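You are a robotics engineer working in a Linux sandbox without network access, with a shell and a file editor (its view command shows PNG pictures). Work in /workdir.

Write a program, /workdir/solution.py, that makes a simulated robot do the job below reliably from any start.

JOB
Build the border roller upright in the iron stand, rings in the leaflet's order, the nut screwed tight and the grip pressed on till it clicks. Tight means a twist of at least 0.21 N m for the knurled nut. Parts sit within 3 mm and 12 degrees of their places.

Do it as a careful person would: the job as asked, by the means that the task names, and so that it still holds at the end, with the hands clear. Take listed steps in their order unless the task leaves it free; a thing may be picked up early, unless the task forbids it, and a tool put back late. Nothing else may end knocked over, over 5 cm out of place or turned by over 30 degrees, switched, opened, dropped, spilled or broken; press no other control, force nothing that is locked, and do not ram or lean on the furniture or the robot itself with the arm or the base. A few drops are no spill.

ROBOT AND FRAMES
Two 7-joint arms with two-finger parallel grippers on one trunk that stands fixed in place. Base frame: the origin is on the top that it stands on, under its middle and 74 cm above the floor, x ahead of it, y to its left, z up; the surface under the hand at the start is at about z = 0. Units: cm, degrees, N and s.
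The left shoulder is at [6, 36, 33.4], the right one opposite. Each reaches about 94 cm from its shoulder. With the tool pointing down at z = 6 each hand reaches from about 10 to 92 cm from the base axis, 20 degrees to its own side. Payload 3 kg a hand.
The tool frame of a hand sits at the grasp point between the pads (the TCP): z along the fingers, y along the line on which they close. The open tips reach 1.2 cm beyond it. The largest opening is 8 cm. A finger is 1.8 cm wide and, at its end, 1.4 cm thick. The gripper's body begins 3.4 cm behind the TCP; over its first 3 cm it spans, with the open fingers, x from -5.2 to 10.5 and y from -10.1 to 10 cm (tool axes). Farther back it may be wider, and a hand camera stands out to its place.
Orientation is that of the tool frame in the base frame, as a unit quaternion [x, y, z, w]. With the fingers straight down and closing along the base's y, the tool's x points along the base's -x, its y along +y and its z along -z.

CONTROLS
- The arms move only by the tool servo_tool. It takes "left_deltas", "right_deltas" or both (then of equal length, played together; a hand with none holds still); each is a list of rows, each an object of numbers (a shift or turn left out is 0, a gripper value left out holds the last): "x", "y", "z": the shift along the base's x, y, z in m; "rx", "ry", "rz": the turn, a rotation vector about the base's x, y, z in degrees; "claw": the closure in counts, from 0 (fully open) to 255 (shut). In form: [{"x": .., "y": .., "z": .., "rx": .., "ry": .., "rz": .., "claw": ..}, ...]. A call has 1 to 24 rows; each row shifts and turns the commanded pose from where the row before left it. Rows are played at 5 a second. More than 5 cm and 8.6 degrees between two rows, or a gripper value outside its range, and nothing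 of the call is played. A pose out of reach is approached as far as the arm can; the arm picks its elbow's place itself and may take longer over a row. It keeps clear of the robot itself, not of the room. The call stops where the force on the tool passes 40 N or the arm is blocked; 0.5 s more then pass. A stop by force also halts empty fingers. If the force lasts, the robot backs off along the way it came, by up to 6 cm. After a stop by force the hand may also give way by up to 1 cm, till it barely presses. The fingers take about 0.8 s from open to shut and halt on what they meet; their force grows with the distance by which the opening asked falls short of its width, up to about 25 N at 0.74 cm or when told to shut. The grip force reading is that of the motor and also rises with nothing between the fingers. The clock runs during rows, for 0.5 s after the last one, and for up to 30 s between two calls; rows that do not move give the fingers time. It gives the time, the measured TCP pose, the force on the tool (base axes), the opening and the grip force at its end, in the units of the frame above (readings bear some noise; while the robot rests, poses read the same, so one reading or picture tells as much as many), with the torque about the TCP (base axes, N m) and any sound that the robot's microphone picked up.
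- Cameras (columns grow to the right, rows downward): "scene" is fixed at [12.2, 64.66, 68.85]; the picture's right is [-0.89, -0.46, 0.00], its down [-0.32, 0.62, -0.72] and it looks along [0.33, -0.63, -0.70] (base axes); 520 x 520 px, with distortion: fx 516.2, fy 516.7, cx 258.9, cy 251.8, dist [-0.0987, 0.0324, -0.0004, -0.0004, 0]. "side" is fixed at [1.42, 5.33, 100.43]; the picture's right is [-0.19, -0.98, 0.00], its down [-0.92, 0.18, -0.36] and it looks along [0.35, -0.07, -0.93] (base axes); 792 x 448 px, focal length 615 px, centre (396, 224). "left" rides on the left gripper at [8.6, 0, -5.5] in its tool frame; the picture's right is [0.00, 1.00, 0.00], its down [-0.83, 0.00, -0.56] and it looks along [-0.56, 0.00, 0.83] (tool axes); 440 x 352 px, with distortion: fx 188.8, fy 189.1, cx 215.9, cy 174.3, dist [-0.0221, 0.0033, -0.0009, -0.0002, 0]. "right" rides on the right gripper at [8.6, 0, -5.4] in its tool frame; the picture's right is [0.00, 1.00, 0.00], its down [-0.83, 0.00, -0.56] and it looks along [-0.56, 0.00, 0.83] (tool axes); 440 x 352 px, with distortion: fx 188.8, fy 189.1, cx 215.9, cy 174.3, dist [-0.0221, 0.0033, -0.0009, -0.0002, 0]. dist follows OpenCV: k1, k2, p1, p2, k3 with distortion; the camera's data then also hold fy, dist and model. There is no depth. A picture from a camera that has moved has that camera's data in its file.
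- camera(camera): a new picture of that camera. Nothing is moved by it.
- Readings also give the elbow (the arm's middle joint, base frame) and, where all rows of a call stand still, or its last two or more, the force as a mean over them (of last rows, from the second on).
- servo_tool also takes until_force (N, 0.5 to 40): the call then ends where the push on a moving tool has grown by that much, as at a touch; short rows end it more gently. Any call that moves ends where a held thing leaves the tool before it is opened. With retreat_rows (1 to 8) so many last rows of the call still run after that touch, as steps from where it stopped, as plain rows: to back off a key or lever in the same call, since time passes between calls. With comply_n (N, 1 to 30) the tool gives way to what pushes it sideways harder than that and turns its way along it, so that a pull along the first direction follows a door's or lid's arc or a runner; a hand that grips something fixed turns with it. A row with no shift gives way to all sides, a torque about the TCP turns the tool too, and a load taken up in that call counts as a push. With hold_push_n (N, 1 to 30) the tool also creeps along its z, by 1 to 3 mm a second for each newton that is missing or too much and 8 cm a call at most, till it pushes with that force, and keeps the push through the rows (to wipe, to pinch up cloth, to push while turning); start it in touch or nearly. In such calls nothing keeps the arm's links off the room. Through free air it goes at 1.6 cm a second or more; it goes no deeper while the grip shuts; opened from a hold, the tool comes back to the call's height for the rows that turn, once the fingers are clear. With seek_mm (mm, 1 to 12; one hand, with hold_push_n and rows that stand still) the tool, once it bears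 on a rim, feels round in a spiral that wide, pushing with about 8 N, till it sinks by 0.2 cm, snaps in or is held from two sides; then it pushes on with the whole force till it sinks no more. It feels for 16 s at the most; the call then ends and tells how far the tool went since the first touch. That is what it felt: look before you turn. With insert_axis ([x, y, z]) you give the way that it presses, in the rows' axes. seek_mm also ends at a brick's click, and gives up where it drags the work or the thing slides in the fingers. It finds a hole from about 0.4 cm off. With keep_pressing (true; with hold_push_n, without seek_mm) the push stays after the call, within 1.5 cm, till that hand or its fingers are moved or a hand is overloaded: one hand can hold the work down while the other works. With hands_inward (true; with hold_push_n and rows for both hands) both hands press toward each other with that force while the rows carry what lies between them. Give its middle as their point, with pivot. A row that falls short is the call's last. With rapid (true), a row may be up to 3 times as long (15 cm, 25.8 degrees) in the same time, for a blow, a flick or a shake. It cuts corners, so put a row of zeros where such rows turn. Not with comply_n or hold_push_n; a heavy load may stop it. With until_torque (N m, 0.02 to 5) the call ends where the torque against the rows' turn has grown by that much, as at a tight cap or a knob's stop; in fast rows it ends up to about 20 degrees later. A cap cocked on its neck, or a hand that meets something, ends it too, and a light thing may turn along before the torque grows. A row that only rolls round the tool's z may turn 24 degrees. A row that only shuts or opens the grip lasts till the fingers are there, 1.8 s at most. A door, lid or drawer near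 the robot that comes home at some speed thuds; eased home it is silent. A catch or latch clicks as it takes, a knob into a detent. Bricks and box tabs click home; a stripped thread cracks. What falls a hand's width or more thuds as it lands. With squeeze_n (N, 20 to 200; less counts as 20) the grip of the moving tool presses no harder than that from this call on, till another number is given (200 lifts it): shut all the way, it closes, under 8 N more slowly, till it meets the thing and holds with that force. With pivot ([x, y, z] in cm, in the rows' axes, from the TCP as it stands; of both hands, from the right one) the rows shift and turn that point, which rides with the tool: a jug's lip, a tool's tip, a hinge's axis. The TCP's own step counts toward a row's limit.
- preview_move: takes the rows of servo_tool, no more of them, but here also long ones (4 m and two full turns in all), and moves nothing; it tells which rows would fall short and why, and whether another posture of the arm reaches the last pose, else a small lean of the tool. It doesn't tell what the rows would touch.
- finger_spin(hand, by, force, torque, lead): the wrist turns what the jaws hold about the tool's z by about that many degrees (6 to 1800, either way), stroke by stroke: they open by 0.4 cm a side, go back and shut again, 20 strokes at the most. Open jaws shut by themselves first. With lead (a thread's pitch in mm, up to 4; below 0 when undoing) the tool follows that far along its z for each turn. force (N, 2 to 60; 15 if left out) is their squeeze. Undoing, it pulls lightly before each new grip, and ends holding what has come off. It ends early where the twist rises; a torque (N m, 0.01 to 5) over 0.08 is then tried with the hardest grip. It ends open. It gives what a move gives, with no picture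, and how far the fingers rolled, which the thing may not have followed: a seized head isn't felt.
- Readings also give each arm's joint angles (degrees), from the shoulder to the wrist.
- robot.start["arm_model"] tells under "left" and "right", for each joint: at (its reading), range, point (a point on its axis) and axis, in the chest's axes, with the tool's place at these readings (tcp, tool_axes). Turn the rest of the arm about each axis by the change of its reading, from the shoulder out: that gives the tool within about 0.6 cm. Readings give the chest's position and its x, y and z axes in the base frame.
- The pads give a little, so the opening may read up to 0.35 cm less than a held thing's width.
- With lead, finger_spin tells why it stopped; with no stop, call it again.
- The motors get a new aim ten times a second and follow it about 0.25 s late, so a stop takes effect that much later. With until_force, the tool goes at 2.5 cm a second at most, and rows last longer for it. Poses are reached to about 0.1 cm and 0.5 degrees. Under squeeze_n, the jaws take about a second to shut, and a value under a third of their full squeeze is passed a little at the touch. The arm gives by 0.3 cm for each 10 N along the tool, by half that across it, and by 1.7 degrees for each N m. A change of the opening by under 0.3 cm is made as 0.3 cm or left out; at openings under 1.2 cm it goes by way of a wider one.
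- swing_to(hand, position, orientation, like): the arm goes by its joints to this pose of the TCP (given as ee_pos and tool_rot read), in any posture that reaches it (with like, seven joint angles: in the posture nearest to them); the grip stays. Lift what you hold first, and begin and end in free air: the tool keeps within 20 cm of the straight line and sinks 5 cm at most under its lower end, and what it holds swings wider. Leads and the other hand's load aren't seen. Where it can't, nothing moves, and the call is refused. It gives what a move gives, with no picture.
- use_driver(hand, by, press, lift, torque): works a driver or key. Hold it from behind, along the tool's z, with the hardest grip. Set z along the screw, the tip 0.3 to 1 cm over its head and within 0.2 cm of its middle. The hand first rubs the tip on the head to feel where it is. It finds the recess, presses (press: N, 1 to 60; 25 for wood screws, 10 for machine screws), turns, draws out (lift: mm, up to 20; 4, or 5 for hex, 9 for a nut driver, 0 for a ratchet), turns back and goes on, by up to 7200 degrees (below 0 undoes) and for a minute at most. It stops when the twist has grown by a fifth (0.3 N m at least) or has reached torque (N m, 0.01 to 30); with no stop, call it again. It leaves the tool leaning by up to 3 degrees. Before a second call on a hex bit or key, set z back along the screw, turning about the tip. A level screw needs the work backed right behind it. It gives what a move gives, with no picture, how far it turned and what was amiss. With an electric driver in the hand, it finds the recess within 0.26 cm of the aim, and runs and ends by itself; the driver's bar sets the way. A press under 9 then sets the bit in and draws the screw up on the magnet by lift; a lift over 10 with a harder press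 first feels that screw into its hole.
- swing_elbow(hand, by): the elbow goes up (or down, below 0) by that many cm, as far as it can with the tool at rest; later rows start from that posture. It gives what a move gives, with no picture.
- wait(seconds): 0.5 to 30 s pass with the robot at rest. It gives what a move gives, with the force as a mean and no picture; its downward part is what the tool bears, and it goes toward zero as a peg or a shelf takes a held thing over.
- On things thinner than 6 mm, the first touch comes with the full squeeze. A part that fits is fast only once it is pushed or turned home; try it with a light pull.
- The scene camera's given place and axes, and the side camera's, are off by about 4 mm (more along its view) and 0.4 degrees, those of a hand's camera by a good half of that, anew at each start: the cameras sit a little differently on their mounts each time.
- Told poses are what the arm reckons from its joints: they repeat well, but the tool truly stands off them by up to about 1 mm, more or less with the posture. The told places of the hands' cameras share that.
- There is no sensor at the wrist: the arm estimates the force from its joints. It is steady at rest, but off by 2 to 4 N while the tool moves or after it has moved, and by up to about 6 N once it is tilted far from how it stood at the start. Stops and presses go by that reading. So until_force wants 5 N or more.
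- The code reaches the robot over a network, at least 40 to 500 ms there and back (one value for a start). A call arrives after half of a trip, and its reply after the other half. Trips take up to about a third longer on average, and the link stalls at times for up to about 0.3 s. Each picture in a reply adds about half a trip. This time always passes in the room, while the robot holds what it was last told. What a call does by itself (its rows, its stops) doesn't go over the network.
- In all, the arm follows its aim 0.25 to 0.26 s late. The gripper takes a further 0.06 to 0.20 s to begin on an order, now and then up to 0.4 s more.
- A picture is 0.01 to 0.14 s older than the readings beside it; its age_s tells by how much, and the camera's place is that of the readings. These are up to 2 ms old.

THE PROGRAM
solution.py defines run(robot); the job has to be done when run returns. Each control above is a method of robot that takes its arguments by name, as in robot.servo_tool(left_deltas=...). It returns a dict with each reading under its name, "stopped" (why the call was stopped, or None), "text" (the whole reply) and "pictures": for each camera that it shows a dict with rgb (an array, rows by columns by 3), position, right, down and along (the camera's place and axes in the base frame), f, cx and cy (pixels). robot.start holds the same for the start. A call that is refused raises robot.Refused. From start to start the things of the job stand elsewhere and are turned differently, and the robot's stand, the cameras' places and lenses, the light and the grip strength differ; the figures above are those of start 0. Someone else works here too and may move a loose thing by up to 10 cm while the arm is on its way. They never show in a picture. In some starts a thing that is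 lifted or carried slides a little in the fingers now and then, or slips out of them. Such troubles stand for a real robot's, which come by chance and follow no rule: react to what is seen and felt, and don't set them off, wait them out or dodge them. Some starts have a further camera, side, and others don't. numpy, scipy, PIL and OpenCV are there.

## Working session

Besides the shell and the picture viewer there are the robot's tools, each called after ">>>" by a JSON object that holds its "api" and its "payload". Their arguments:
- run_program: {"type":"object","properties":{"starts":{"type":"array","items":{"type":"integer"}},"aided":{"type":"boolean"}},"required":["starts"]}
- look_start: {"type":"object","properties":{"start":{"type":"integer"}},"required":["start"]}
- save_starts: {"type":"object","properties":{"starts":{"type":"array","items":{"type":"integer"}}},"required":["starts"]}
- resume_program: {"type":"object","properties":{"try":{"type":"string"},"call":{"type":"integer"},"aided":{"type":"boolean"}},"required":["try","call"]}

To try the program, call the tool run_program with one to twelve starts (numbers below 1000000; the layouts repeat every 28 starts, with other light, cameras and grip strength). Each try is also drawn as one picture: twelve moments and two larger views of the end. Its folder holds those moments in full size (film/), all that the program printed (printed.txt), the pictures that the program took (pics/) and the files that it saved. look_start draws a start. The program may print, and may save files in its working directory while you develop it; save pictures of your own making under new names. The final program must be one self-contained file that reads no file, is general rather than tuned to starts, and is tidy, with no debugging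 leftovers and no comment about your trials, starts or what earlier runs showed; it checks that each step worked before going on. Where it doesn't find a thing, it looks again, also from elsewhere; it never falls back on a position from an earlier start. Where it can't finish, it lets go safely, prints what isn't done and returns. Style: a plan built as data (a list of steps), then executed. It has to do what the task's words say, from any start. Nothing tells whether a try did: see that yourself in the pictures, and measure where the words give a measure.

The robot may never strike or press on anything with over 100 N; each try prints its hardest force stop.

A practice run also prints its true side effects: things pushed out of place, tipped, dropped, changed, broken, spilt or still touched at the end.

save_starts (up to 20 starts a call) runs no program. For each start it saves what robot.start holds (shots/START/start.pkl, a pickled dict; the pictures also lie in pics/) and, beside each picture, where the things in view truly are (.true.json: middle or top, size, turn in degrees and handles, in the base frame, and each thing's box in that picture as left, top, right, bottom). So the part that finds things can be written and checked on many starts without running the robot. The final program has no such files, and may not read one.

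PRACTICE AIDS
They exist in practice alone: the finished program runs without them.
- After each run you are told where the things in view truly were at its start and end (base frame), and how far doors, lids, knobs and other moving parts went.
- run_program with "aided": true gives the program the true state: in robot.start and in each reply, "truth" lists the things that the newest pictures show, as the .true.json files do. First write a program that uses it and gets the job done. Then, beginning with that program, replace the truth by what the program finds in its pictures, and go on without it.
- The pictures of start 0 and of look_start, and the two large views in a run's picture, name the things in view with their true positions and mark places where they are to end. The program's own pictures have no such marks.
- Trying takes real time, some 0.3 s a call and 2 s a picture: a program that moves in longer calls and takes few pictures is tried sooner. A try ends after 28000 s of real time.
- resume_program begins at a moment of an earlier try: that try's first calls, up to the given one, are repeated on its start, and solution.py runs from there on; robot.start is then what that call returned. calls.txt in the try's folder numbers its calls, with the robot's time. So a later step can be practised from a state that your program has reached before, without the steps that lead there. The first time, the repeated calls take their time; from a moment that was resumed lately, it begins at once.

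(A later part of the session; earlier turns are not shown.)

```bash
cd /workdir && cat src/10_base.py src/20_motion.py
```

```text
"""Builds the border roller in its iron stand.

Lengths are in cm, angles in degrees and forces in N, all in the base frame unless a name says otherwise.
The file has four layers: the parts' shapes, motion, sight, and the steps of the job with the plan that lists them.
"""
from collections import Counter
from contextlib import suppress
from dataclasses import dataclass, field, replace
from itertools import permutations

import cv2
import numpy as np
from scipy import ndimage
from scipy.spatial.transform import Rotation

HANDS = ("left", "right")
OTHER = {"left": "right", "right": "left"}
SIDE = {"left": 1.0, "right": -1.0}
X, Y, Z = np.eye(3)


class Failed(Exception):
    """A step, or one attempt at it, did not work."""


# ---------------------------------------------------------------- shapes

@dataclass(frozen=True)
class Solid:
    """A piece of a part along the part's z, round or square. size and bore are radii or half sides."""
    low: float
    high: float
    size: float
    top_size: float = None
    square: bool = False
    bore: float = 0.0
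    square_bore: bool = False
    stretch: float = 1.0
    creased: bool = True

    def size_at(self, z):
        top_size = self.size if self.top_size is None else self.top_size
        return self.size + (top_size - self.size) * (z - self.low) / (self.high - self.low)

    def holds(self, points, skin=0.02):
        x, y, z = np.moveaxis(points, -1, 0)
        ways = {False: np.hypot(x, y), True: np.maximum(np.abs(x), np.abs(y) / self.stretch)}
        inside = (z > self.low - skin) & (z < self.high - skin) & (ways[self.square] < self.size_at(z) - skin)
        return inside & (ways[self.square_bore] > self.bore + skin) if self.bore else inside

    def edges(self, eye, fineness):
        """Pairs of points and tangents along the rims, and along the corners or the outline seen from the eye."""
        spacing = fineness * np.linalg.norm(eye - Z * (self.low + self.high) / 2)

        def line(start, end):
            count = max(int(np.linalg.norm(end - start) / spacing), 1)
            return start + np.outer((np.arange(count) + 0.5) / count, end - start), np.tile(unit(end - start), (count, 1))

        def corners(size, z):
            return [np.array([x * size, y * size * self.stretch, z]) for x, y in ((1, 1), (-1, 1), (-1, -1), (1, -1))]

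        def rim(size, z, square):
            if square:
                ends = corners(size, z)
                return [line(ends[i - 1], ends[i]) for i in range(4)]
            angles = np.linspace(0, 2 * np.pi, max(int(2 * np.pi * size / spacing), 8), endpoint=False)
            outward = np.c_[np.cos(angles), np.sin(angles), 0 * angles]
            return [(size * outward + z * Z, np.cross(Z, outward))]

        ends = [(self.size_at(z), z) for z in (self.low, self.high)]
        found = [edge for size, z in ends for edge in rim(size, z, self.square) if self.creased]
        found += [edge for _, z in ends if self.bore for edge in rim(self.bore, z, self.square_bore)]
        if self.square:
            return found + [line(*pair) for pair in zip(corners(*ends[0]), corners(*ends[1]))]
        grazing = self.size_at(eye[2]) / max(np.hypot(eye[0], eye[1]), 1e-6)
        for side in (-1, 1) if abs(grazing) < 1 else ():
            outward = turn(Z * (heading(eye) + side * np.degrees(np.arccos(grazing)))) @ X
            found.append(line(*(size * outward + z * Z for size, z in ends)))
        return found

    def raised(self, by):
        return replace(self, low=self.low + by, high=self.high + by)


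BOARD_TOP, BOARD_LENGTH, BOARD_DEPTH = 0.6, 88.0, 30.0
LEAFLET_WIDTH, LEAFLET_HEIGHT, LEAFLET_LEAN, LEAFLET_LEDGE = 42.0, 29.7, 30.0, 0.8
PLATE_HALF, PLATE_TOP, BOSS_TOP = 5.5, 1.0, 3.8
COLLAR_TOP, SHAFT_END, SPINDLE_LENGTH, GRIP_LENGTH = 7.6, 17.9, 21.0, 5.6

SHAPES = {
    "board": (Solid(-BOARD_TOP, 0, BOARD_DEPTH / 2, square=True, stretch=BOARD_LENGTH / BOARD_DEPTH),),
    "leaflet": (Solid(-0.05, 0, LEAFLET_WIDTH / 2, square=True, stretch=LEAFLET_HEIGHT / LEAFLET_WIDTH),),
    "stand": (Solid(0, PLATE_TOP, PLATE_HALF, square=True),
              Solid(PLATE_TOP, BOSS_TOP, 2.5, square=True, bore=1.025, square_bore=True)),
    "spindle": (Solid(0, 2.9, 1.0, square=True), Solid(2.9, 7.0, 1.23), Solid(7.0, COLLAR_TOP, 1.43),
                Solid(COLLAR_TOP, SHAFT_END, 0.6, square=True), Solid(SHAFT_END, 18.4, 0.6, 0.3, square=True, creased=False),
                Solid(18.4, SPINDLE_LENGTH, 0.37)),
    "ring": (Solid(0, 1.2, 2.3, bore=0.61, square_bore=True),),
    "flange": (Solid(0, 0.8, 2.18, bore=0.87),),
    "spacer": (Solid(0, 0.8, 1.79, bore=0.87),),
    "nut": (Solid(0, 1.0, 1.5, bore=0.41),),
    "grip": (Solid(0, 1.9, 0.995, bore=0.41), Solid(1.9, 2.6, 1.0, 1.31, creased=False), Solid(2.6, 4.65, 1.31, creased=False),
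             Solid(4.65, 5.2, 1.31, 1.08, creased=False), Solid(5.2, 5.55, 1.08, 0.75, creased=False),
             Solid(5.55, GRIP_LENGTH, 0.75, 0.7)),
}
DISCS = ("ring", "flange", "spacer", "nut")

FINGER_REACH, FINGER_HALF, PALM_DEPTH = 1.2, 0.9, 3.4
CAMERA_PLACE, CAMERA_PITCH = np.array([8.6, 0.0, -5.45]), 34.3


# ---------------------------------------------------------------- poses

def unit(vector):
    vector = np.asarray(vector, float)
    return vector / np.maximum(np.linalg.norm(vector, axis=-1, keepdims=True), 1e-9)


def turn(vector):
    """Rotation matrices for rotation vectors in degrees, in any leading shape."""
    vector = np.asarray(vector, float)
    return Rotation.from_rotvec(vector.reshape(-1, 3), degrees=True).as_matrix().reshape(vector.shape + (3,))


def turn_vector(matrix):
    return Rotation.from_matrix(matrix).as_rotvec(degrees=True)


def angle_between(a, b):
    return np.degrees(np.arctan2(np.linalg.norm(np.cross(a, b)), np.dot(a, b)))


def align(a, b):
    """The smallest rotation that takes direction a to direction b."""
    return turn(unit(np.cross(a, b)) * angle_between(a, b))


def heading(vector):
    return np.degrees(np.arctan2(vector[1], vector[0]))


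def wrap(angle, period=360.0):
    return (angle + period / 2) % period - period / 2


def tool_rotation(yaw=0.0, pitch=0.0):
    """At yaw 0 the camera is on the robot's side; pitch 0 points the fingers down, 90 level with the camera on top."""
    return turn(Z * yaw) @ turn(Y * pitch) @ np.diag([-1.0, 1.0, -1.0])


@dataclass(frozen=True)
class Pose:
    pos: np.ndarray
    rot: np.ndarray = field(default_factory=lambda: np.eye(3))

    def __matmul__(self, other):
        return Pose(self.pos + self.rot @ other.pos, self.rot @ other.rot)

    def inverse(self):
        return Pose(-self.rot.T @ self.pos, self.rot.T)

    def apply(self, points):
        return np.asarray(points, float) @ self.rot.T + self.pos

    def shifted(self, by):
        return Pose(self.pos + by, self.rot)

    def backed(self, distance):
        """Drawn back along its own z."""
        return self.shifted(-distance * self.axis)

    @property
    def axis(self):
        return self.rot[:, 2]

    @property
    def yaw(self):
        return heading(self.rot[:, 0])

    @property
    def tilt(self):
        return angle_between(self.axis, Z)


def upright(pos, yaw=0.0):
    return Pose(np.array(pos, float), turn(Z * yaw))


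def viewing(target, distance, yaw, pitch):
    """The tool pose at which the hand's camera has the target in the middle of its picture."""
    rot = tool_rotation(yaw, pitch)
    along = rot @ turn(-Y * CAMERA_PITCH) @ Z
    return Pose(target - distance * along - rot @ CAMERA_PLACE, rot)


# ---------------------------------------------------------------- motion

class Arm:
    """Kinematics of one arm and a body of balls, for many postures at once."""

    def __init__(self, hand, start):
        model = start["arm_model"][hand]
        chest = Pose(np.array(start["chest position"], float), np.array(start["chest axes"], float).T)
        self.hand = hand
        self.points = chest.apply(model["point"])
        self.axes = unit(np.array(model["axis"]) @ chest.rot.T)
        self.zero = np.array(model["at"], float)
        self.limits = np.array(model["range"], float)
        self.tool = Pose(chest.apply(model["tcp"]), chest.rot @ np.array(model["tool_axes"]).T)
        self.cross = np.cross(np.eye(3), self.axes[:, None])
        self.shoulder = self.points[0]
        balls = self._link_balls()
        self.links = np.array([link for link, _, _ in balls])
        self.balls = np.array([[*centre, radius] for _, centre, radius in balls])

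    def _link_balls(self):
        """(joint that moves it, centre, radius); the left arm is the right one's mirror image."""
        mirror = -SIDE[self.hand]
        _, across, upper, hinge, fore, bend, down = self.axes * mirror
        shoulder, elbow, wrist = self.points[[0, 3, 4]]
        head = self.points[6] - 10.7 * down
        return ([(0, shoulder - 12 * Z, 6.5), (0, shoulder - 18 * Z, 6.5), (0, shoulder - 7 * Z - 3 * across, 6.5)]
                + [(0, shoulder + k * across, 6.0) for k in (-7.5, 0, 7.5)]
                + [(1, shoulder + k * upper, 6.5) for k in (11, 20)]
                + [(2, elbow + k * hinge, 6.0) for k in (-6, 0, 6)]
                + [(3, wrist - k * fore, 6.3) for k in (32, 27, 22)]
                + [(4, wrist - k * fore + side * bend, radius)
                   for k, side, radius in ((18, 5, 5.0), (12, 8, 3.8), (6, 8.5, 4.0), (0, 7.5, 5.2))]
                + [(5, wrist + 2 * bend, 5.2), (5, wrist, 5.2), (5, (wrist + head) / 2 + 2 * down, 5.0)]
                + [(5, head + k * down, 5.0) for k in (-3.5, 2)])

    def hand_balls(self, opening):
        """Balls in the tool frame: the gripper's body and camera, and the fingers."""
        body = ([(0, y, -5.6, 2.2) for y in np.linspace(-8, 8, 7)] + [(0, y, -8.6, 3.0) for y in np.linspace(-7.3, 7.3, 5)]
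                + [(x, side * 1.3, z, radius) for side in (-1, 1) for x, z, radius in ((-4.7, -4.9, 0.55), (-4.2, -8.8, 1.0), (9.6, -6.1, 0.9))]
                + [(-3.0, 0, -6.6, 2.2), (8.2, 0, -6.6, 2.0), (5.6, 0, -8.0, 1.6), (0, 0, -13.5, 4.8), (0, 6.5 * SIDE[self.hand], -12.4, 2.6)])
        fingers = [(0, side * (opening / 2 + out), z, radius)
                   for side in (-1, 1) for out, z, radius in ((0.7, 0.2, 1.05), (1.4, -1.9, 1.3))]
        return np.array(body, float), np.array(fingers, float)

    def chain(self, joints):
        """Rotation and shift of every link from where it stood at the start."""
        angle = np.radians(joints - self.zero)[..., None, None]
        local = np.eye(3) + np.sin(angle) * self.cross + (1 - np.cos(angle)) * (self.cross @ self.cross)
        slide = self.points - (local @ self.points[..., None])[..., 0]
        rots, shifts = local.copy(), slide.copy()
        for i in range(1, 7):
            rots[..., i, :, :] = rots[..., i - 1, :, :] @ local[..., i, :, :]
            shifts[..., i, :] = shifts[..., i - 1, :] + (rots[..., i - 1, :, :] @ slide[..., i, :, None])[..., 0]
        return rots, shifts

    def link_balls(self, joints):
        rots, shifts = self.chain(joints)
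        return (rots[..., self.links, :, :] @ self.balls[:, :3, None])[..., 0] + shifts[..., self.links, :]

    def follow(self, joints, places, rots):
        """Postures along paths (path, step, ...), as the servo takes them: by the least motion of the joints.

        Also gives how far each step is missed, in cm, with the joints kept a little short of their stops."""
        joints = np.broadcast_to(joints, (len(places), 7)).astype(float)
        low = np.minimum(self.limits[:, 0] + 2.5, joints)
        high = np.maximum(self.limits[:, 1] - 2.5, joints)
        postures, misses = [], []
        for step in range(places.shape[1]):
            for last in (False, False, True):
                link_rot, link_shift = self.chain(joints)
                tcp = link_rot[:, 6] @ self.tool.pos + link_shift[:, 6]
                twist = rots[:, step] @ (link_rot[:, 6] @ self.tool.rot).transpose(0, 2, 1)
                spin = (twist[:, [2, 0, 1], [1, 2, 0]] - twist[:, [1, 2, 0], [2, 0, 1]]) / 2
                error = np.hstack([(places[:, step] - tcp) / 100, spin])
                if last:
                    break
                axes = (link_rot @ self.axes[..., None])[..., 0]
                levers = tcp[:, None] - (link_rot @ self.points[..., None])[..., 0] - link_shift
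                jacobian = np.concatenate([np.cross(axes, levers) / 100, axes], axis=2)
                gram = jacobian.transpose(0, 2, 1) @ jacobian + 2e-5 * np.eye(6)
                change = np.degrees(jacobian @ np.linalg.solve(gram, error[..., None]))[..., 0]
                change /= np.maximum(1, np.abs(change).max(axis=1, keepdims=True) / 15)
                joints = np.clip(joints + change, low, high)
            postures.append(joints)
            misses.append(100 * np.linalg.norm(error[:, :3], axis=1) + 10 * (3 - np.einsum("nii->n", twist)).clip(0) ** 0.5)
        return np.stack(postures, 1), np.stack(misses, 1)


class Room:
    """What the arms have to keep clear of. Things are upright cylinders: rows of x, y, radius, top."""

    def __init__(self, arms):
        self.frame = [(0, 0, 4.6, 9), (4.4, 0, 3.6, 11.7), (-1.5, 0, 3.0, 130)]
        self.frame += [(arm.shoulder[0] - 8, arm.shoulder[1], 10.5, 8) for arm in arms.values()]
        self.columns = [(*arm.shoulder[:2], 7.4, 14) for arm in arms.values()]
        self.things = lambda: []
        self.ground = lambda points: BOARD_TOP
        self.board = None
        self.leaflet = None

    @staticmethod
    def distance_to(cylinders, points):
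        cylinders = np.array(cylinders, np.float32)
        points = points.astype(np.float32)[..., None, :]
        out = np.hypot(points[..., 0] - cylinders[:, 0], points[..., 1] - cylinders[:, 1]) - cylinders[:, 2]
        over = points[..., 2] - cylinders[:, 3]
        return (np.hypot(out.clip(0), over.clip(0)) + np.maximum(out, over).clip(None, 0)).min(axis=-1)

    def distance(self, points, things):
        """From each point to the nearest thing but the table and the arms' own columns."""
        near = self.distance_to(self.frame + things, points)
        if self.leaflet is not None:
            across, up, front = np.moveaxis(self.leaflet.inverse().apply(points), -1, 0)
            outside = np.stack([front, np.abs(across) - LEAFLET_WIDTH / 2, up - LEAFLET_HEIGHT / 2])
            sheet = np.where(outside.max(axis=0) > 0, np.linalg.norm(outside.clip(0), axis=0), outside.max(axis=0))
            wall = 13 - (points - self.leaflet.pos) @ np.cross(Z, self.leaflet.rot[:, 0])
            near = np.minimum(near, np.minimum(sheet, wall))
        if self.board is not None:
            inside = BOARD_LENGTH / 2 + 6 - np.abs(points[..., 1] - self.board[1])
            near = np.minimum(near, np.maximum(inside, points[..., 2] - 9))
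        return near


def sweep(start, goal, shares, extra_turns=0):
    """Rotations that lie the given shares of the way from start to goal, turning about the vertical and tipping evenly."""
    quat = Rotation.from_matrix(goal @ start.T).as_quat()
    yaw = wrap(2 * np.degrees(np.arctan2(quat[2], quat[3])))
    tip = turn_vector(turn(-Z * yaw) @ goal @ start.T)
    yaw -= 360 * np.sign(yaw) * extra_turns
    shares = np.asarray(shares, float)[..., None]
    return turn(Z * yaw * shares) @ turn(tip * shares) @ start


def straight(start, goal, step=4.0, turn_step=8.0):
    """Places and rotations after each row of a straight move."""
    twist = turn_vector(goal.rot @ start.rot.T)
    count = int(np.ceil(max(np.linalg.norm(goal.pos - start.pos) / step, np.linalg.norm(twist) / turn_step, 1)))
    shares = np.arange(1, count + 1)[:, None] / count
    return start.pos + shares * (goal.pos - start.pos), turn(shares * twist) @ start.rot


def straight_through(poses, step, turn_step=8.0):
    legs = [straight(start, goal, step, turn_step) for start, goal in zip(poses, poses[1:])]
    return tuple(np.vstack(both) for both in zip(*legs))


class Body:
    """The robot: its readings, and moves that are checked against the room before they are made."""
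    ROOMY, POSTURE_DOUBT, SELF_MARGIN = 4.0, 1.0, 3.2

    def __init__(self, robot):
        self.robot = robot
        self.state = dict(robot.start)
        self.arms = {hand: Arm(hand, robot.start) for hand in HANDS}
        self.room = Room(self.arms)
        self.load = {hand: np.zeros((0, 4)) for hand in HANDS}
        self.random = np.random.default_rng(0)
        self.sounds = []

    def call(self, control, **arguments):
        try:
            reply = getattr(self.robot, control)(**arguments)
        except self.robot.Refused as refusal:
            raise Failed(f"{control} was refused: {refusal}") from refusal
        self.state.update(reply)
        self.sounds += [line for line in reply["text"].splitlines() if line.startswith("heard")]
        return reply

    def pose(self, hand):
        return Pose(np.array(self.state[hand + "_ee_pos"], float), Rotation.from_quat(self.state[hand + "_tool_rot"]).as_matrix())

    def joints(self, hand):
        return np.array(self.state[hand + "_joint angles"], float)

    def opening(self, hand):
        return self.state[hand + "_width"]

    def park_pose(self, hand):
        return Pose(np.array([40.0, 46.0 * SIDE[hand], 36.0]), tool_rotation())

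    def parked_joints(self, hand):
        return np.array([-16.2, -36.2, 0.0, 148.7, 0.0, 67.5, -16.2])

    # ---- looking ahead

    def all_balls(self, hand, joints, pose):
        arm = self.arms[hand]
        carried = np.vstack([*arm.hand_balls(8.0), self.load[hand]])
        return np.vstack([arm.link_balls(joints), pose.apply(carried[:, :3])]), np.r_[arm.balls[:, 3], carried[:, 3]]

    def clearance(self, hand, postures, places, rots, opening, load=None, things=None, other_parked=False):
        """The room that the arm has at each step: the least gap to anything else, with the fingers' gaps counted three times.

        The servo stops a margin short of the robot itself, so that is where the room ends."""
        arm, other = self.arms[hand], OTHER[hand]
        things = self.room.things() if things is None else things
        body, fingers = arm.hand_balls(opening)
        carried = np.vstack([body, fingers, self.load[hand] if load is None else load])
        links = arm.link_balls(postures)
        moving, inner = arm.links >= 3, arm.links <= 1
        centres = np.concatenate([links[..., moving, :], places[..., None, :] + carried[:, :3] @ rots.swapaxes(-1, -2)], axis=-2)
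        radii = np.r_[arm.balls[moving, 3], carried[:, 3]]
        linked, fine = np.arange(len(radii)) < moving.sum(), np.arange(len(radii)) >= moving.sum() + len(body)
        gaps = (self.room.distance(centres, things) - radii) * np.where(fine, 3, 1) - self.POSTURE_DOUBT * linked
        gaps = np.minimum(gaps, np.where(fine, np.inf, centres[..., 2] - radii - self.room.ground(centres) + 0.6))
        foreign = (self.all_balls(other, self.parked_joints(other), self.park_pose(other)) if other_parked
                   else self.all_balls(other, self.joints(other), self.pose(other)))
        outer = np.r_[arm.links[moving] >= 5, np.ones(len(carried), bool)]
        radii = np.where(fine, radii.clip(None, 1.3) - 1, radii)
        own = np.minimum.reduce([(Room.distance_to(self.room.columns, centres) - radii).min(axis=-1), ball_gap(centres, radii, *foreign),
                                 ball_gap(centres[..., outer, :], radii[outer], links[..., inner, :], arm.balls[inner, 3])])
        return np.minimum(gaps.min(axis=-1), 0.7 + 4 * (own - self.SELF_MARGIN))

    def check_way(self, hand, places, rots):
        """Refuses a move on which the arm, from the posture it has now, would meet something, or the gripper's body the ground."""
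        arm, joints = self.arms[hand], self.joints(hand)
        postures = np.vstack([joints, arm.follow(joints, places[None], rots[None])[0][0]])
        moving = arm.links >= 3
        gaps = (self.room.distance(arm.link_balls(postures)[:, moving], self.room.things()) - arm.balls[moving, 3]).min(axis=1)
        body = arm.hand_balls(0.0)[0]
        centres = places[:, None] + body[:, :3] @ rots.swapaxes(-1, -2)
        if gaps.min() < min(0.5, gaps[0] - 0.3) or (centres[..., 2] - body[:, 3] - self.room.ground(centres)).min() < -0.25:
            raise Failed(f"the {hand} arm would come too near something")

    def rate(self, hand, sequences, opening, **surroundings):
        """The least clearance on each sequence of poses, reached from the parked posture; below 0 where it can't be."""
        arm, origin = self.arms[hand], self.park_pose(hand)
        best = np.full(len(sequences), -9.0)
        lead = np.linspace(0, 1, 19)[1:]
        tails = [straight_through([poses[0], *poses], 5.1, 12.0) for poses in sequences]
        for extra_turns in (0, 1):
            chosen = [i for i, poses in enumerate(sequences) if best[i] <= -9 and
                      (not extra_turns or np.linalg.norm(turn_vector(poses[0].rot @ origin.rot.T)) > 100)]
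            if not chosen:
                break
            steps = np.arange(max(len(tails[i][0]) for i in chosen))
            places = np.array([np.vstack([origin.pos + lead[:, None] ** [1, 1, 2] * (sequences[i][0].pos - origin.pos),
                                          tails[i][0].take(steps, 0, mode="clip")]) for i in chosen])
            rots = np.array([np.vstack([sweep(origin.rot, sequences[i][0].rot, lead, extra_turns),
                                        tails[i][1].take(steps, 0, mode="clip")]) for i in chosen])
            postures, misses = arm.follow(self.parked_joints(hand), places, rots)
            tail = slice(len(lead), None)
            gaps = self.clearance(hand, postures[:, tail], places[:, tail], rots[:, tail], opening, other_parked=True, **surroundings)
            spare = np.minimum(postures - arm.limits[:, 0], arm.limits[:, 1] - postures)[:, tail].min(axis=-1)
            gaps = np.minimum(gaps, (spare - 2.5) / 1.5).min(axis=1)
            best[chosen] = np.where(misses[:, tail].max(axis=1) < 0.4, gaps.clip(-8), -9)
        return best

    def route(self, hand, goal, count=48):
        """The best of many three-legged ways to the goal, as places and rotations; None if none is free."""
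        arm, start = self.arms[hand], self.pose(hand)
        ends = np.array([start.pos, goal.pos])
        corners = np.repeat(ends[None], count, axis=0)
        heights = self.random.uniform(ends[:, 2].min(), max(42.0, ends[:, 2].max() + 4), (count, 1))
        corners[..., 2] = np.maximum(corners[..., 2], heights)
        outward = unit((ends - arm.shoulder) * [1, 1, 0])
        reach = np.linalg.norm((ends - arm.shoulder)[:, :2], axis=1)
        drift = outward * (48 - reach)[:, None] * self.random.uniform(0, 1.1, (count, 2, 1))
        drift += self.random.normal(0, 7, (count, 2, 3)) * [1, 1, 0.3]
        corners += drift * self.random.choice([0, 0.3, 1], (count, 2, 1))
        turned = np.sort(self.random.choice([0, 0, 0.25, 0.75, 1, 1], (count, 2)), axis=1)
        turned[::2] = 0, 1
        corners[0], turned[0] = ends[0] + np.outer([0.25, 0.75], ends[1] - ends[0]), (0.25, 0.75)
        knots, marks = [0, 9, 31, 40], np.arange(1, 41)
        blend = np.array([np.interp(marks, knots, row) for row in np.eye(4)]).T
        places = blend @ np.concatenate([np.broadcast_to(ends[0], (count, 1, 3)), corners, np.broadcast_to(ends[1], (count, 1, 3))], 1)
        shares = np.c_[np.zeros(count), turned, np.ones(count)] @ blend.T
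        rots = sweep(start.rot, goal.rot, shares)
        if np.linalg.norm(turn_vector(goal.rot @ start.rot.T)) > 70:
            places, rots = np.vstack([places, places]), np.vstack([rots, sweep(start.rot, goal.rot, shares, 1)])
        postures, misses = arm.follow(self.joints(hand), places, rots)
        reached = misses.max(axis=1) < 0.6
        if not reached.any():
            return None
        postures, places, rots = postures[reached], places[reached], rots[reached]
        opening = self.opening(hand)
        gaps = self.clearance(hand, postures, places, rots, opening)
        here = self.clearance(hand, self.joints(hand), start.pos, start.rot, opening)
        cost = (((self.ROOMY - gaps).clip(0) ** 2).sum(axis=1) + np.linalg.norm(np.diff(places, axis=1), axis=2).sum(axis=1) / 8
                + np.abs(np.diff(postures, axis=1)).sum(axis=(1, 2)) / 80 + np.abs(postures[:, -1, [2, 6]]).sum(axis=1) / 60)
        cost[gaps.min(axis=1) < min(0.5, here - 0.3)] = np.inf
        best = cost.argmin()
        return (places[best], rots[best]) if np.isfinite(cost[best]) else None

    # ---- moving

    def play(self, hand, places, rots, rest=1, **options):
        """Takes the tool through the poses. Gives why it was stopped, or None."""
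        self.check_way(hand, places, rots)
        start = self.pose(hand)
        shifts = np.diff(np.vstack([start.pos, places]), axis=0) / 100
        twists = turn_vector(rots @ np.concatenate([[start.rot], rots[:-1]]).transpose(0, 2, 1))
        rows = [dict(zip(("x", "y", "z", "rx", "ry", "rz"), map(float, row))) for row in np.hstack([shifts, twists])]
        rows += [{"x": 0.0}] * rest
        for first in range(0, len(rows), 24):
            reply = self.call("servo_tool", **{hand + "_deltas": rows[first:first + 24]}, **options)
            if reply["stopped"]:
                return reply["stopped"]
        return None

    def line(self, hand, *goals, step=3.0):
        """Goes straight from goal to goal, through free air."""
        stop = self.play(hand, *straight_through([self.pose(hand), *goals], step), rest=2)
        if stop or np.linalg.norm(self.pose(hand).pos - goals[-1].pos) > 1.0:
            raise Failed(f"the {hand} hand fell short on its way ({stop})")

    def feel(self, hand, goal, step=0.3, force=6.0):
        """Goes slowly toward the goal and stops at a touch. Gives the way that is left."""
        self.play(hand, *straight(self.pose(hand), goal, step), until_force=force)
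        return np.linalg.norm(goal.pos - self.pose(hand).pos)

    def press_down(self, hand, force, rows=5, **options):
        self.call("servo_tool", **{hand + "_deltas": [{"x": 0.0}] * rows}, hold_push_n=force, insert_axis=[0, 0, -1], **options)

    def settle(self, hand, goal, within=0.06):
        """Works off what friction leaves of a move through free air."""
        for _ in range(4):
            pose = self.pose(hand)
            if np.linalg.norm(goal.pos - pose.pos) < within and np.linalg.norm(turn_vector(goal.rot @ pose.rot.T)) < 0.4:
                return
            self.play(hand, *straight(pose, Pose((pose.pos + 2 * goal.pos) / 3, sweep(pose.rot, goal.rot, 2 / 3))), rest=0)

    def travel(self, hand, goal, by_way_of_parking=True):
        """Goes to the goal on a free way, with the other arm parked."""
        if by_way_of_parking:
            self.park(OTHER[hand])
        way = self.route(hand, goal) or self.route(hand, goal, 240)
        if way is None and by_way_of_parking:
            self.park(hand)
            return self.travel(hand, goal, False)
        if way is None:
            raise Failed(f"no free way for the {hand} hand")
        poses, kept = [Pose(*pair) for pair in zip(*way)], [self.pose(hand)]
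        for pose, following in zip(poses, poses[1:]):
            if len(straight(kept[-1], following)[0]) > 1:
                kept.append(pose)
        self.line(hand, *kept[1:], goal, step=4.0)

    def park(self, hand):
        goal = self.park_pose(hand)
        if np.linalg.norm(self.pose(hand).pos - goal.pos) > 1 or np.linalg.norm(turn_vector(goal.rot @ self.pose(hand).rot.T)) > 5:
            self.travel(hand, goal, False)
        if np.abs(self.joints(hand) - self.parked_joints(hand)).max() > 10:
            self.call("swing_to", hand=hand, position=goal.pos.tolist(), like=self.parked_joints(hand).tolist(),
                      orientation=Rotation.from_matrix(goal.rot).as_quat().tolist())

    def set_opening(self, hand, opening):
        claw = int(round(np.clip(255 * (1 - opening / 8), 0, 255)))
        self.call("servo_tool", **{hand + "_deltas": [{"claw": claw}, {"x": 0.0}]})
        return self.opening(hand)


def ball_gap(centres, radii, other_centres, other_radii):
    squares = ((centres ** 2).sum(axis=-1)[..., None] + (other_centres ** 2).sum(axis=-1)[..., None, :]
               - 2 * centres @ other_centres.swapaxes(-1, -2))
    return (np.sqrt(squares.clip(0)) - radii[:, None] - other_radii).min(axis=(-1, -2))
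```

```bash
cd /workdir && cat src/dev_rec.py && cat build.sh && python -c "import ast;ast.parse(open('solution.py').read())" && echo ok
```

```text
import pickle as _pickle, time as _time, sys as _sys, traceback as _tb
np.set_printoptions(precision=2,suppress=True,linewidth=200)
_J=[None]; PROBE=False
_NAME={'blue':'bar ring','red':'dot ring','green':'leaf ring','yellow':'diamond ring','purple':'cross ring','flange':'metal flange','spacer':'wooden spacer','nut':'knurled nut','grip':'wooden grip','spindle':'roller spindle','stand':'iron stand'}
def _plain(o):
    if isinstance(o,Pose): return ('Pose',o.pos,o.rot)
    if isinstance(o,Part): return ('Part',o.kind,o.name,_plain(o.pose),o.score)
    if isinstance(o,Hold): return ('Hold',o.hand,_plain(o.part),_plain(o.in_hand),o.width)
    if isinstance(o,dict): return {k:_plain(v) for k,v in o.items()}
    if isinstance(o,list): return [_plain(v) for v in o]
    if isinstance(o,tuple): return tuple(_plain(v) for v in o)
    return o
def _snap():
    j=_J[0]
    return _plain({**{k:v for k,v in vars(j).items() if k not in('body','overview')},'leaflet':j.body.room.leaflet}) if j else None
def _where():
    f=_sys._getframe(2); out=[]
    while f and f.f_code.co_name not in('carry_out','_run'):
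        if not f.f_code.co_name.startswith(('_','<')) and f.f_code.co_name not in('call','look','looks','g','w'): out.append(f.f_code.co_name)
        f=f.f_back
    return '/'.join(out[::-1])
class _Rec:
    def __init__(s,robot):
        s._r=robot; s.start=robot.start; s.Refused=robot.Refused; s.log=[]; s.state=dict(robot.start); s.n=0; s.calls=[]
    def __getattr__(s,name):
        f=getattr(s._r,name)
        def g(**k):
            r=f(**k); s.n+=1; s.state.update(r); tag=_where()
            s.calls.append((s.n,name,k,{a:b for a,b in r.items() if a not in('pictures',)},tag))
            if name=='camera': s.log.append({**s.state,'cam':k['camera'],'tag':tag,'call':s.n,'job':_snap()})
            heard=[l[:110] for l in r['text'].split('\n') if l.startswith('heard') or 'out of reach' in l]
            if heard or r.get('stopped'): _note('   [%d]'%s.n,tag,heard,r.get('fingers rolled',''),r.get('strokes',''),[(t['yaw']) for t in r.get('truth') or [] if name=='finger_spin' and t['name'] in('knurled nut','roller spindle','iron stand')],(r.get('stopped') or '')[:130].replace('the force on the tool changed by as much as was asked; the commanded pose now lies on the row','touch')[:110],r.get(_J[0].hand+'_force'))
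            return r
        return g
_notes=[]
def _note(*a): _notes.append(' '.join(str(x) for x in a))
def _true(job,name,near):
    c=[t for t in job.body.state.get('truth') or [] if t['name']==_NAME[name]]
    return min(c,key=lambda t:np.linalg.norm(np.array(t['centre'])-near)) if c else None
def _wrap(owner,name,after):
    f=owner[name] if isinstance(owner,dict) else getattr(owner,name)
    def w(*a,**k):
        r=f(*a,**k)
        try: after(r,*a)
        except Exception as e: _note('hook',name,repr(e))
        return r
    if isinstance(owner,dict): owner[name]=w
    else: setattr(owner,name,w)
def _err(job,name,p):
    t=_true(job,name,p); return '' if t is None else 'err %s yaw %s tilt %s'%(p-t['centre'],t['yaw'],t['tilt'])
_wrap(Job,'__init__',lambda r,j,*a:_J.__setitem__(0,j))
_wrap(Job,'refit_loose',lambda r,j,p,v:_note('  loose',p.name,p.middle,'tilt %.0f'%p.pose.tilt,_err(j,p.name,p.middle)))
_wrap(Job,'refit_held',lambda r,j,*a:_note('  held',j.hold.in_hand.pos,j.hold.in_hand.axis,'tilt %.1f yaw %.0f'%(j.held_pose().tilt,j.held_pose().yaw),_err(j,j.hold.part.name,j.held_pose().apply(Z*j.hold.part.shape[-1].high/2))))
_wrap(Job,'refit_stand',lambda r,j,v:_note('  stand',r,j.stand.pose.pos,'%.1f'%j.stand.pose.yaw,['%.2f'%agreement(SHAPES['stand'],[j.stand.pose],[w])[0] for w in v],_err(j,'stand',j.stand.pose.apply(1.9*Z))))
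_wrap(Job,'refit_tower',lambda r,j,*a:_note('  tower',j.tower.pos,_err(j,'spindle',j.tower.apply(10.5*Z))))
_wrap(Job,'find_parts',lambda r,j,*a:_note('  parts',len(j.loose),'of',len(j.unbuilt),[(p.name,round(float(p.score),2)) for p in j.loose],'stand',j.stand.pose.pos))
_wrap(globals(),'fit_held',lambda r,*a:_note('  fit_held score %.2f'%r[1]))
_wrap(globals(),'fit_tower',lambda r,*a:_note('  fit_tower score %.2f tilt %.1f'%(r[1],r[0].tilt)))
_wrap(globals(),'judge',lambda r,*a:_note('  judge %s %.2f'%(r.name,r.score)) if _sys._getframe(2).f_code.co_name in('refit_loose','refit_stand','erect_spindle') else None)
_wrap(globals(),'best_grasp',lambda r,j,p,*a:_note('  grasp',p.name,p.middle,'merit %.1f room %.1f'%(r.merit,r.room),r.hand,(r.way.yaw,r.way.pitch,r.way.short),'MAKESHIFT'*r.makeshift))
_wrap(globals(),'height_on_spindle',lambda r,n,s,low,v:_note('  seat',n,'%.2f score %.2f'%(r[0]-low,r[1]),_err(_J[0],n,s.apply(Z*(r[0]+SHAPES[kind_of(n)][-1].high/2)))))
_wrap(globals(),'put_on_stud',lambda r,j,d:_note('  lowered to %.2f of %.2f'%(j.held_pose().pos[2]-j.tower.pos[2],d),j.body.state[j.hand+'_force']))
_wrap(globals(),'read_order',lambda r,*a:_note('  order',r))
def _probe(job):
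    b=job.body; h=job.hand
    def rel():
        n=_true(job,'nut',Z); s=_true(job,'spindle',Z); st=_true(job,'stand',Z); return (round(wrap(n['yaw']-s['yaw'])),st and st['yaw']) if n and s else None
    def sweep_(tag,d,n):
        out=[]
        for i in range(n):
            r=b.call('servo_tool',**{h+'_deltas':[{'rz':-float(d)},{'x':0.}]}); out.append((r[h+'_moment'][2],rel()))
        _note('  probe',tag,r[h+'_finger_force'],' '.join('%.2f%s'%(m,'/%d'%q[0] if q else '') for m,q in out),rel())
    reach_down_axis(job,NUT_SEAT+1.45,4.6); sweep_('free',5,3)
    b.set_opening(h,0); sweep_('tight',4,7); sweep_('undo',-8,10); sweep_('redo',5,20)
    b.set_opening(h,4.6); b.line(h,b.pose(h).shifted(5*Z))
_carry=carry_out
def carry_out(job,step):
    _note('STEP',step.aim,'call',job.body.robot.n,'clock %.0f cpu %.0f real %.0f'%(job.body.state['clock'],_time.process_time()-_T[0],_time.time()-_T[1])); ok=_carry(job,step)
    if ok and PROBE and step.action is tighten_nut: _probe(job)
    return ok
_print=print
def print(*a): _note('PRINT',*a); _print('[%d]'%_J[0].body.robot.n,*a)
_run=run; _T=[0,0]
def run(robot):
    rec=_Rec(robot); _T[:]=_time.process_time(),_time.time()
    try: _run(rec)
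    except Exception: _note(_tb.format_exc()); raise
    finally:
        _pickle.dump(rec.log,open('log.pkl','wb')); _pickle.dump(rec.calls,open('calls.pkl','wb')); _pickle.dump(robot.start,open('start.pkl','wb'))
        open('notes.txt','w').write('\n'.join(_notes)+'\n')
        _print('calls %d pictures %d clock %.0f cpu %.0f real %.0f'%(rec.n,len(rec.log),rec.state['clock'],_time.process_time()-_T[0],_time.time()-_T[1]))
#!/bin/bash
cd /workdir
if [ "$1" = final ]; then cat src/[0-9]*.py > solution.py; else cat src/[0-9]*.py src/dev_rec.py > solution.py; fi
python3 -c "import ast;ast.parse(open('solution.py').read())" && wc -l solution.py
ok
```

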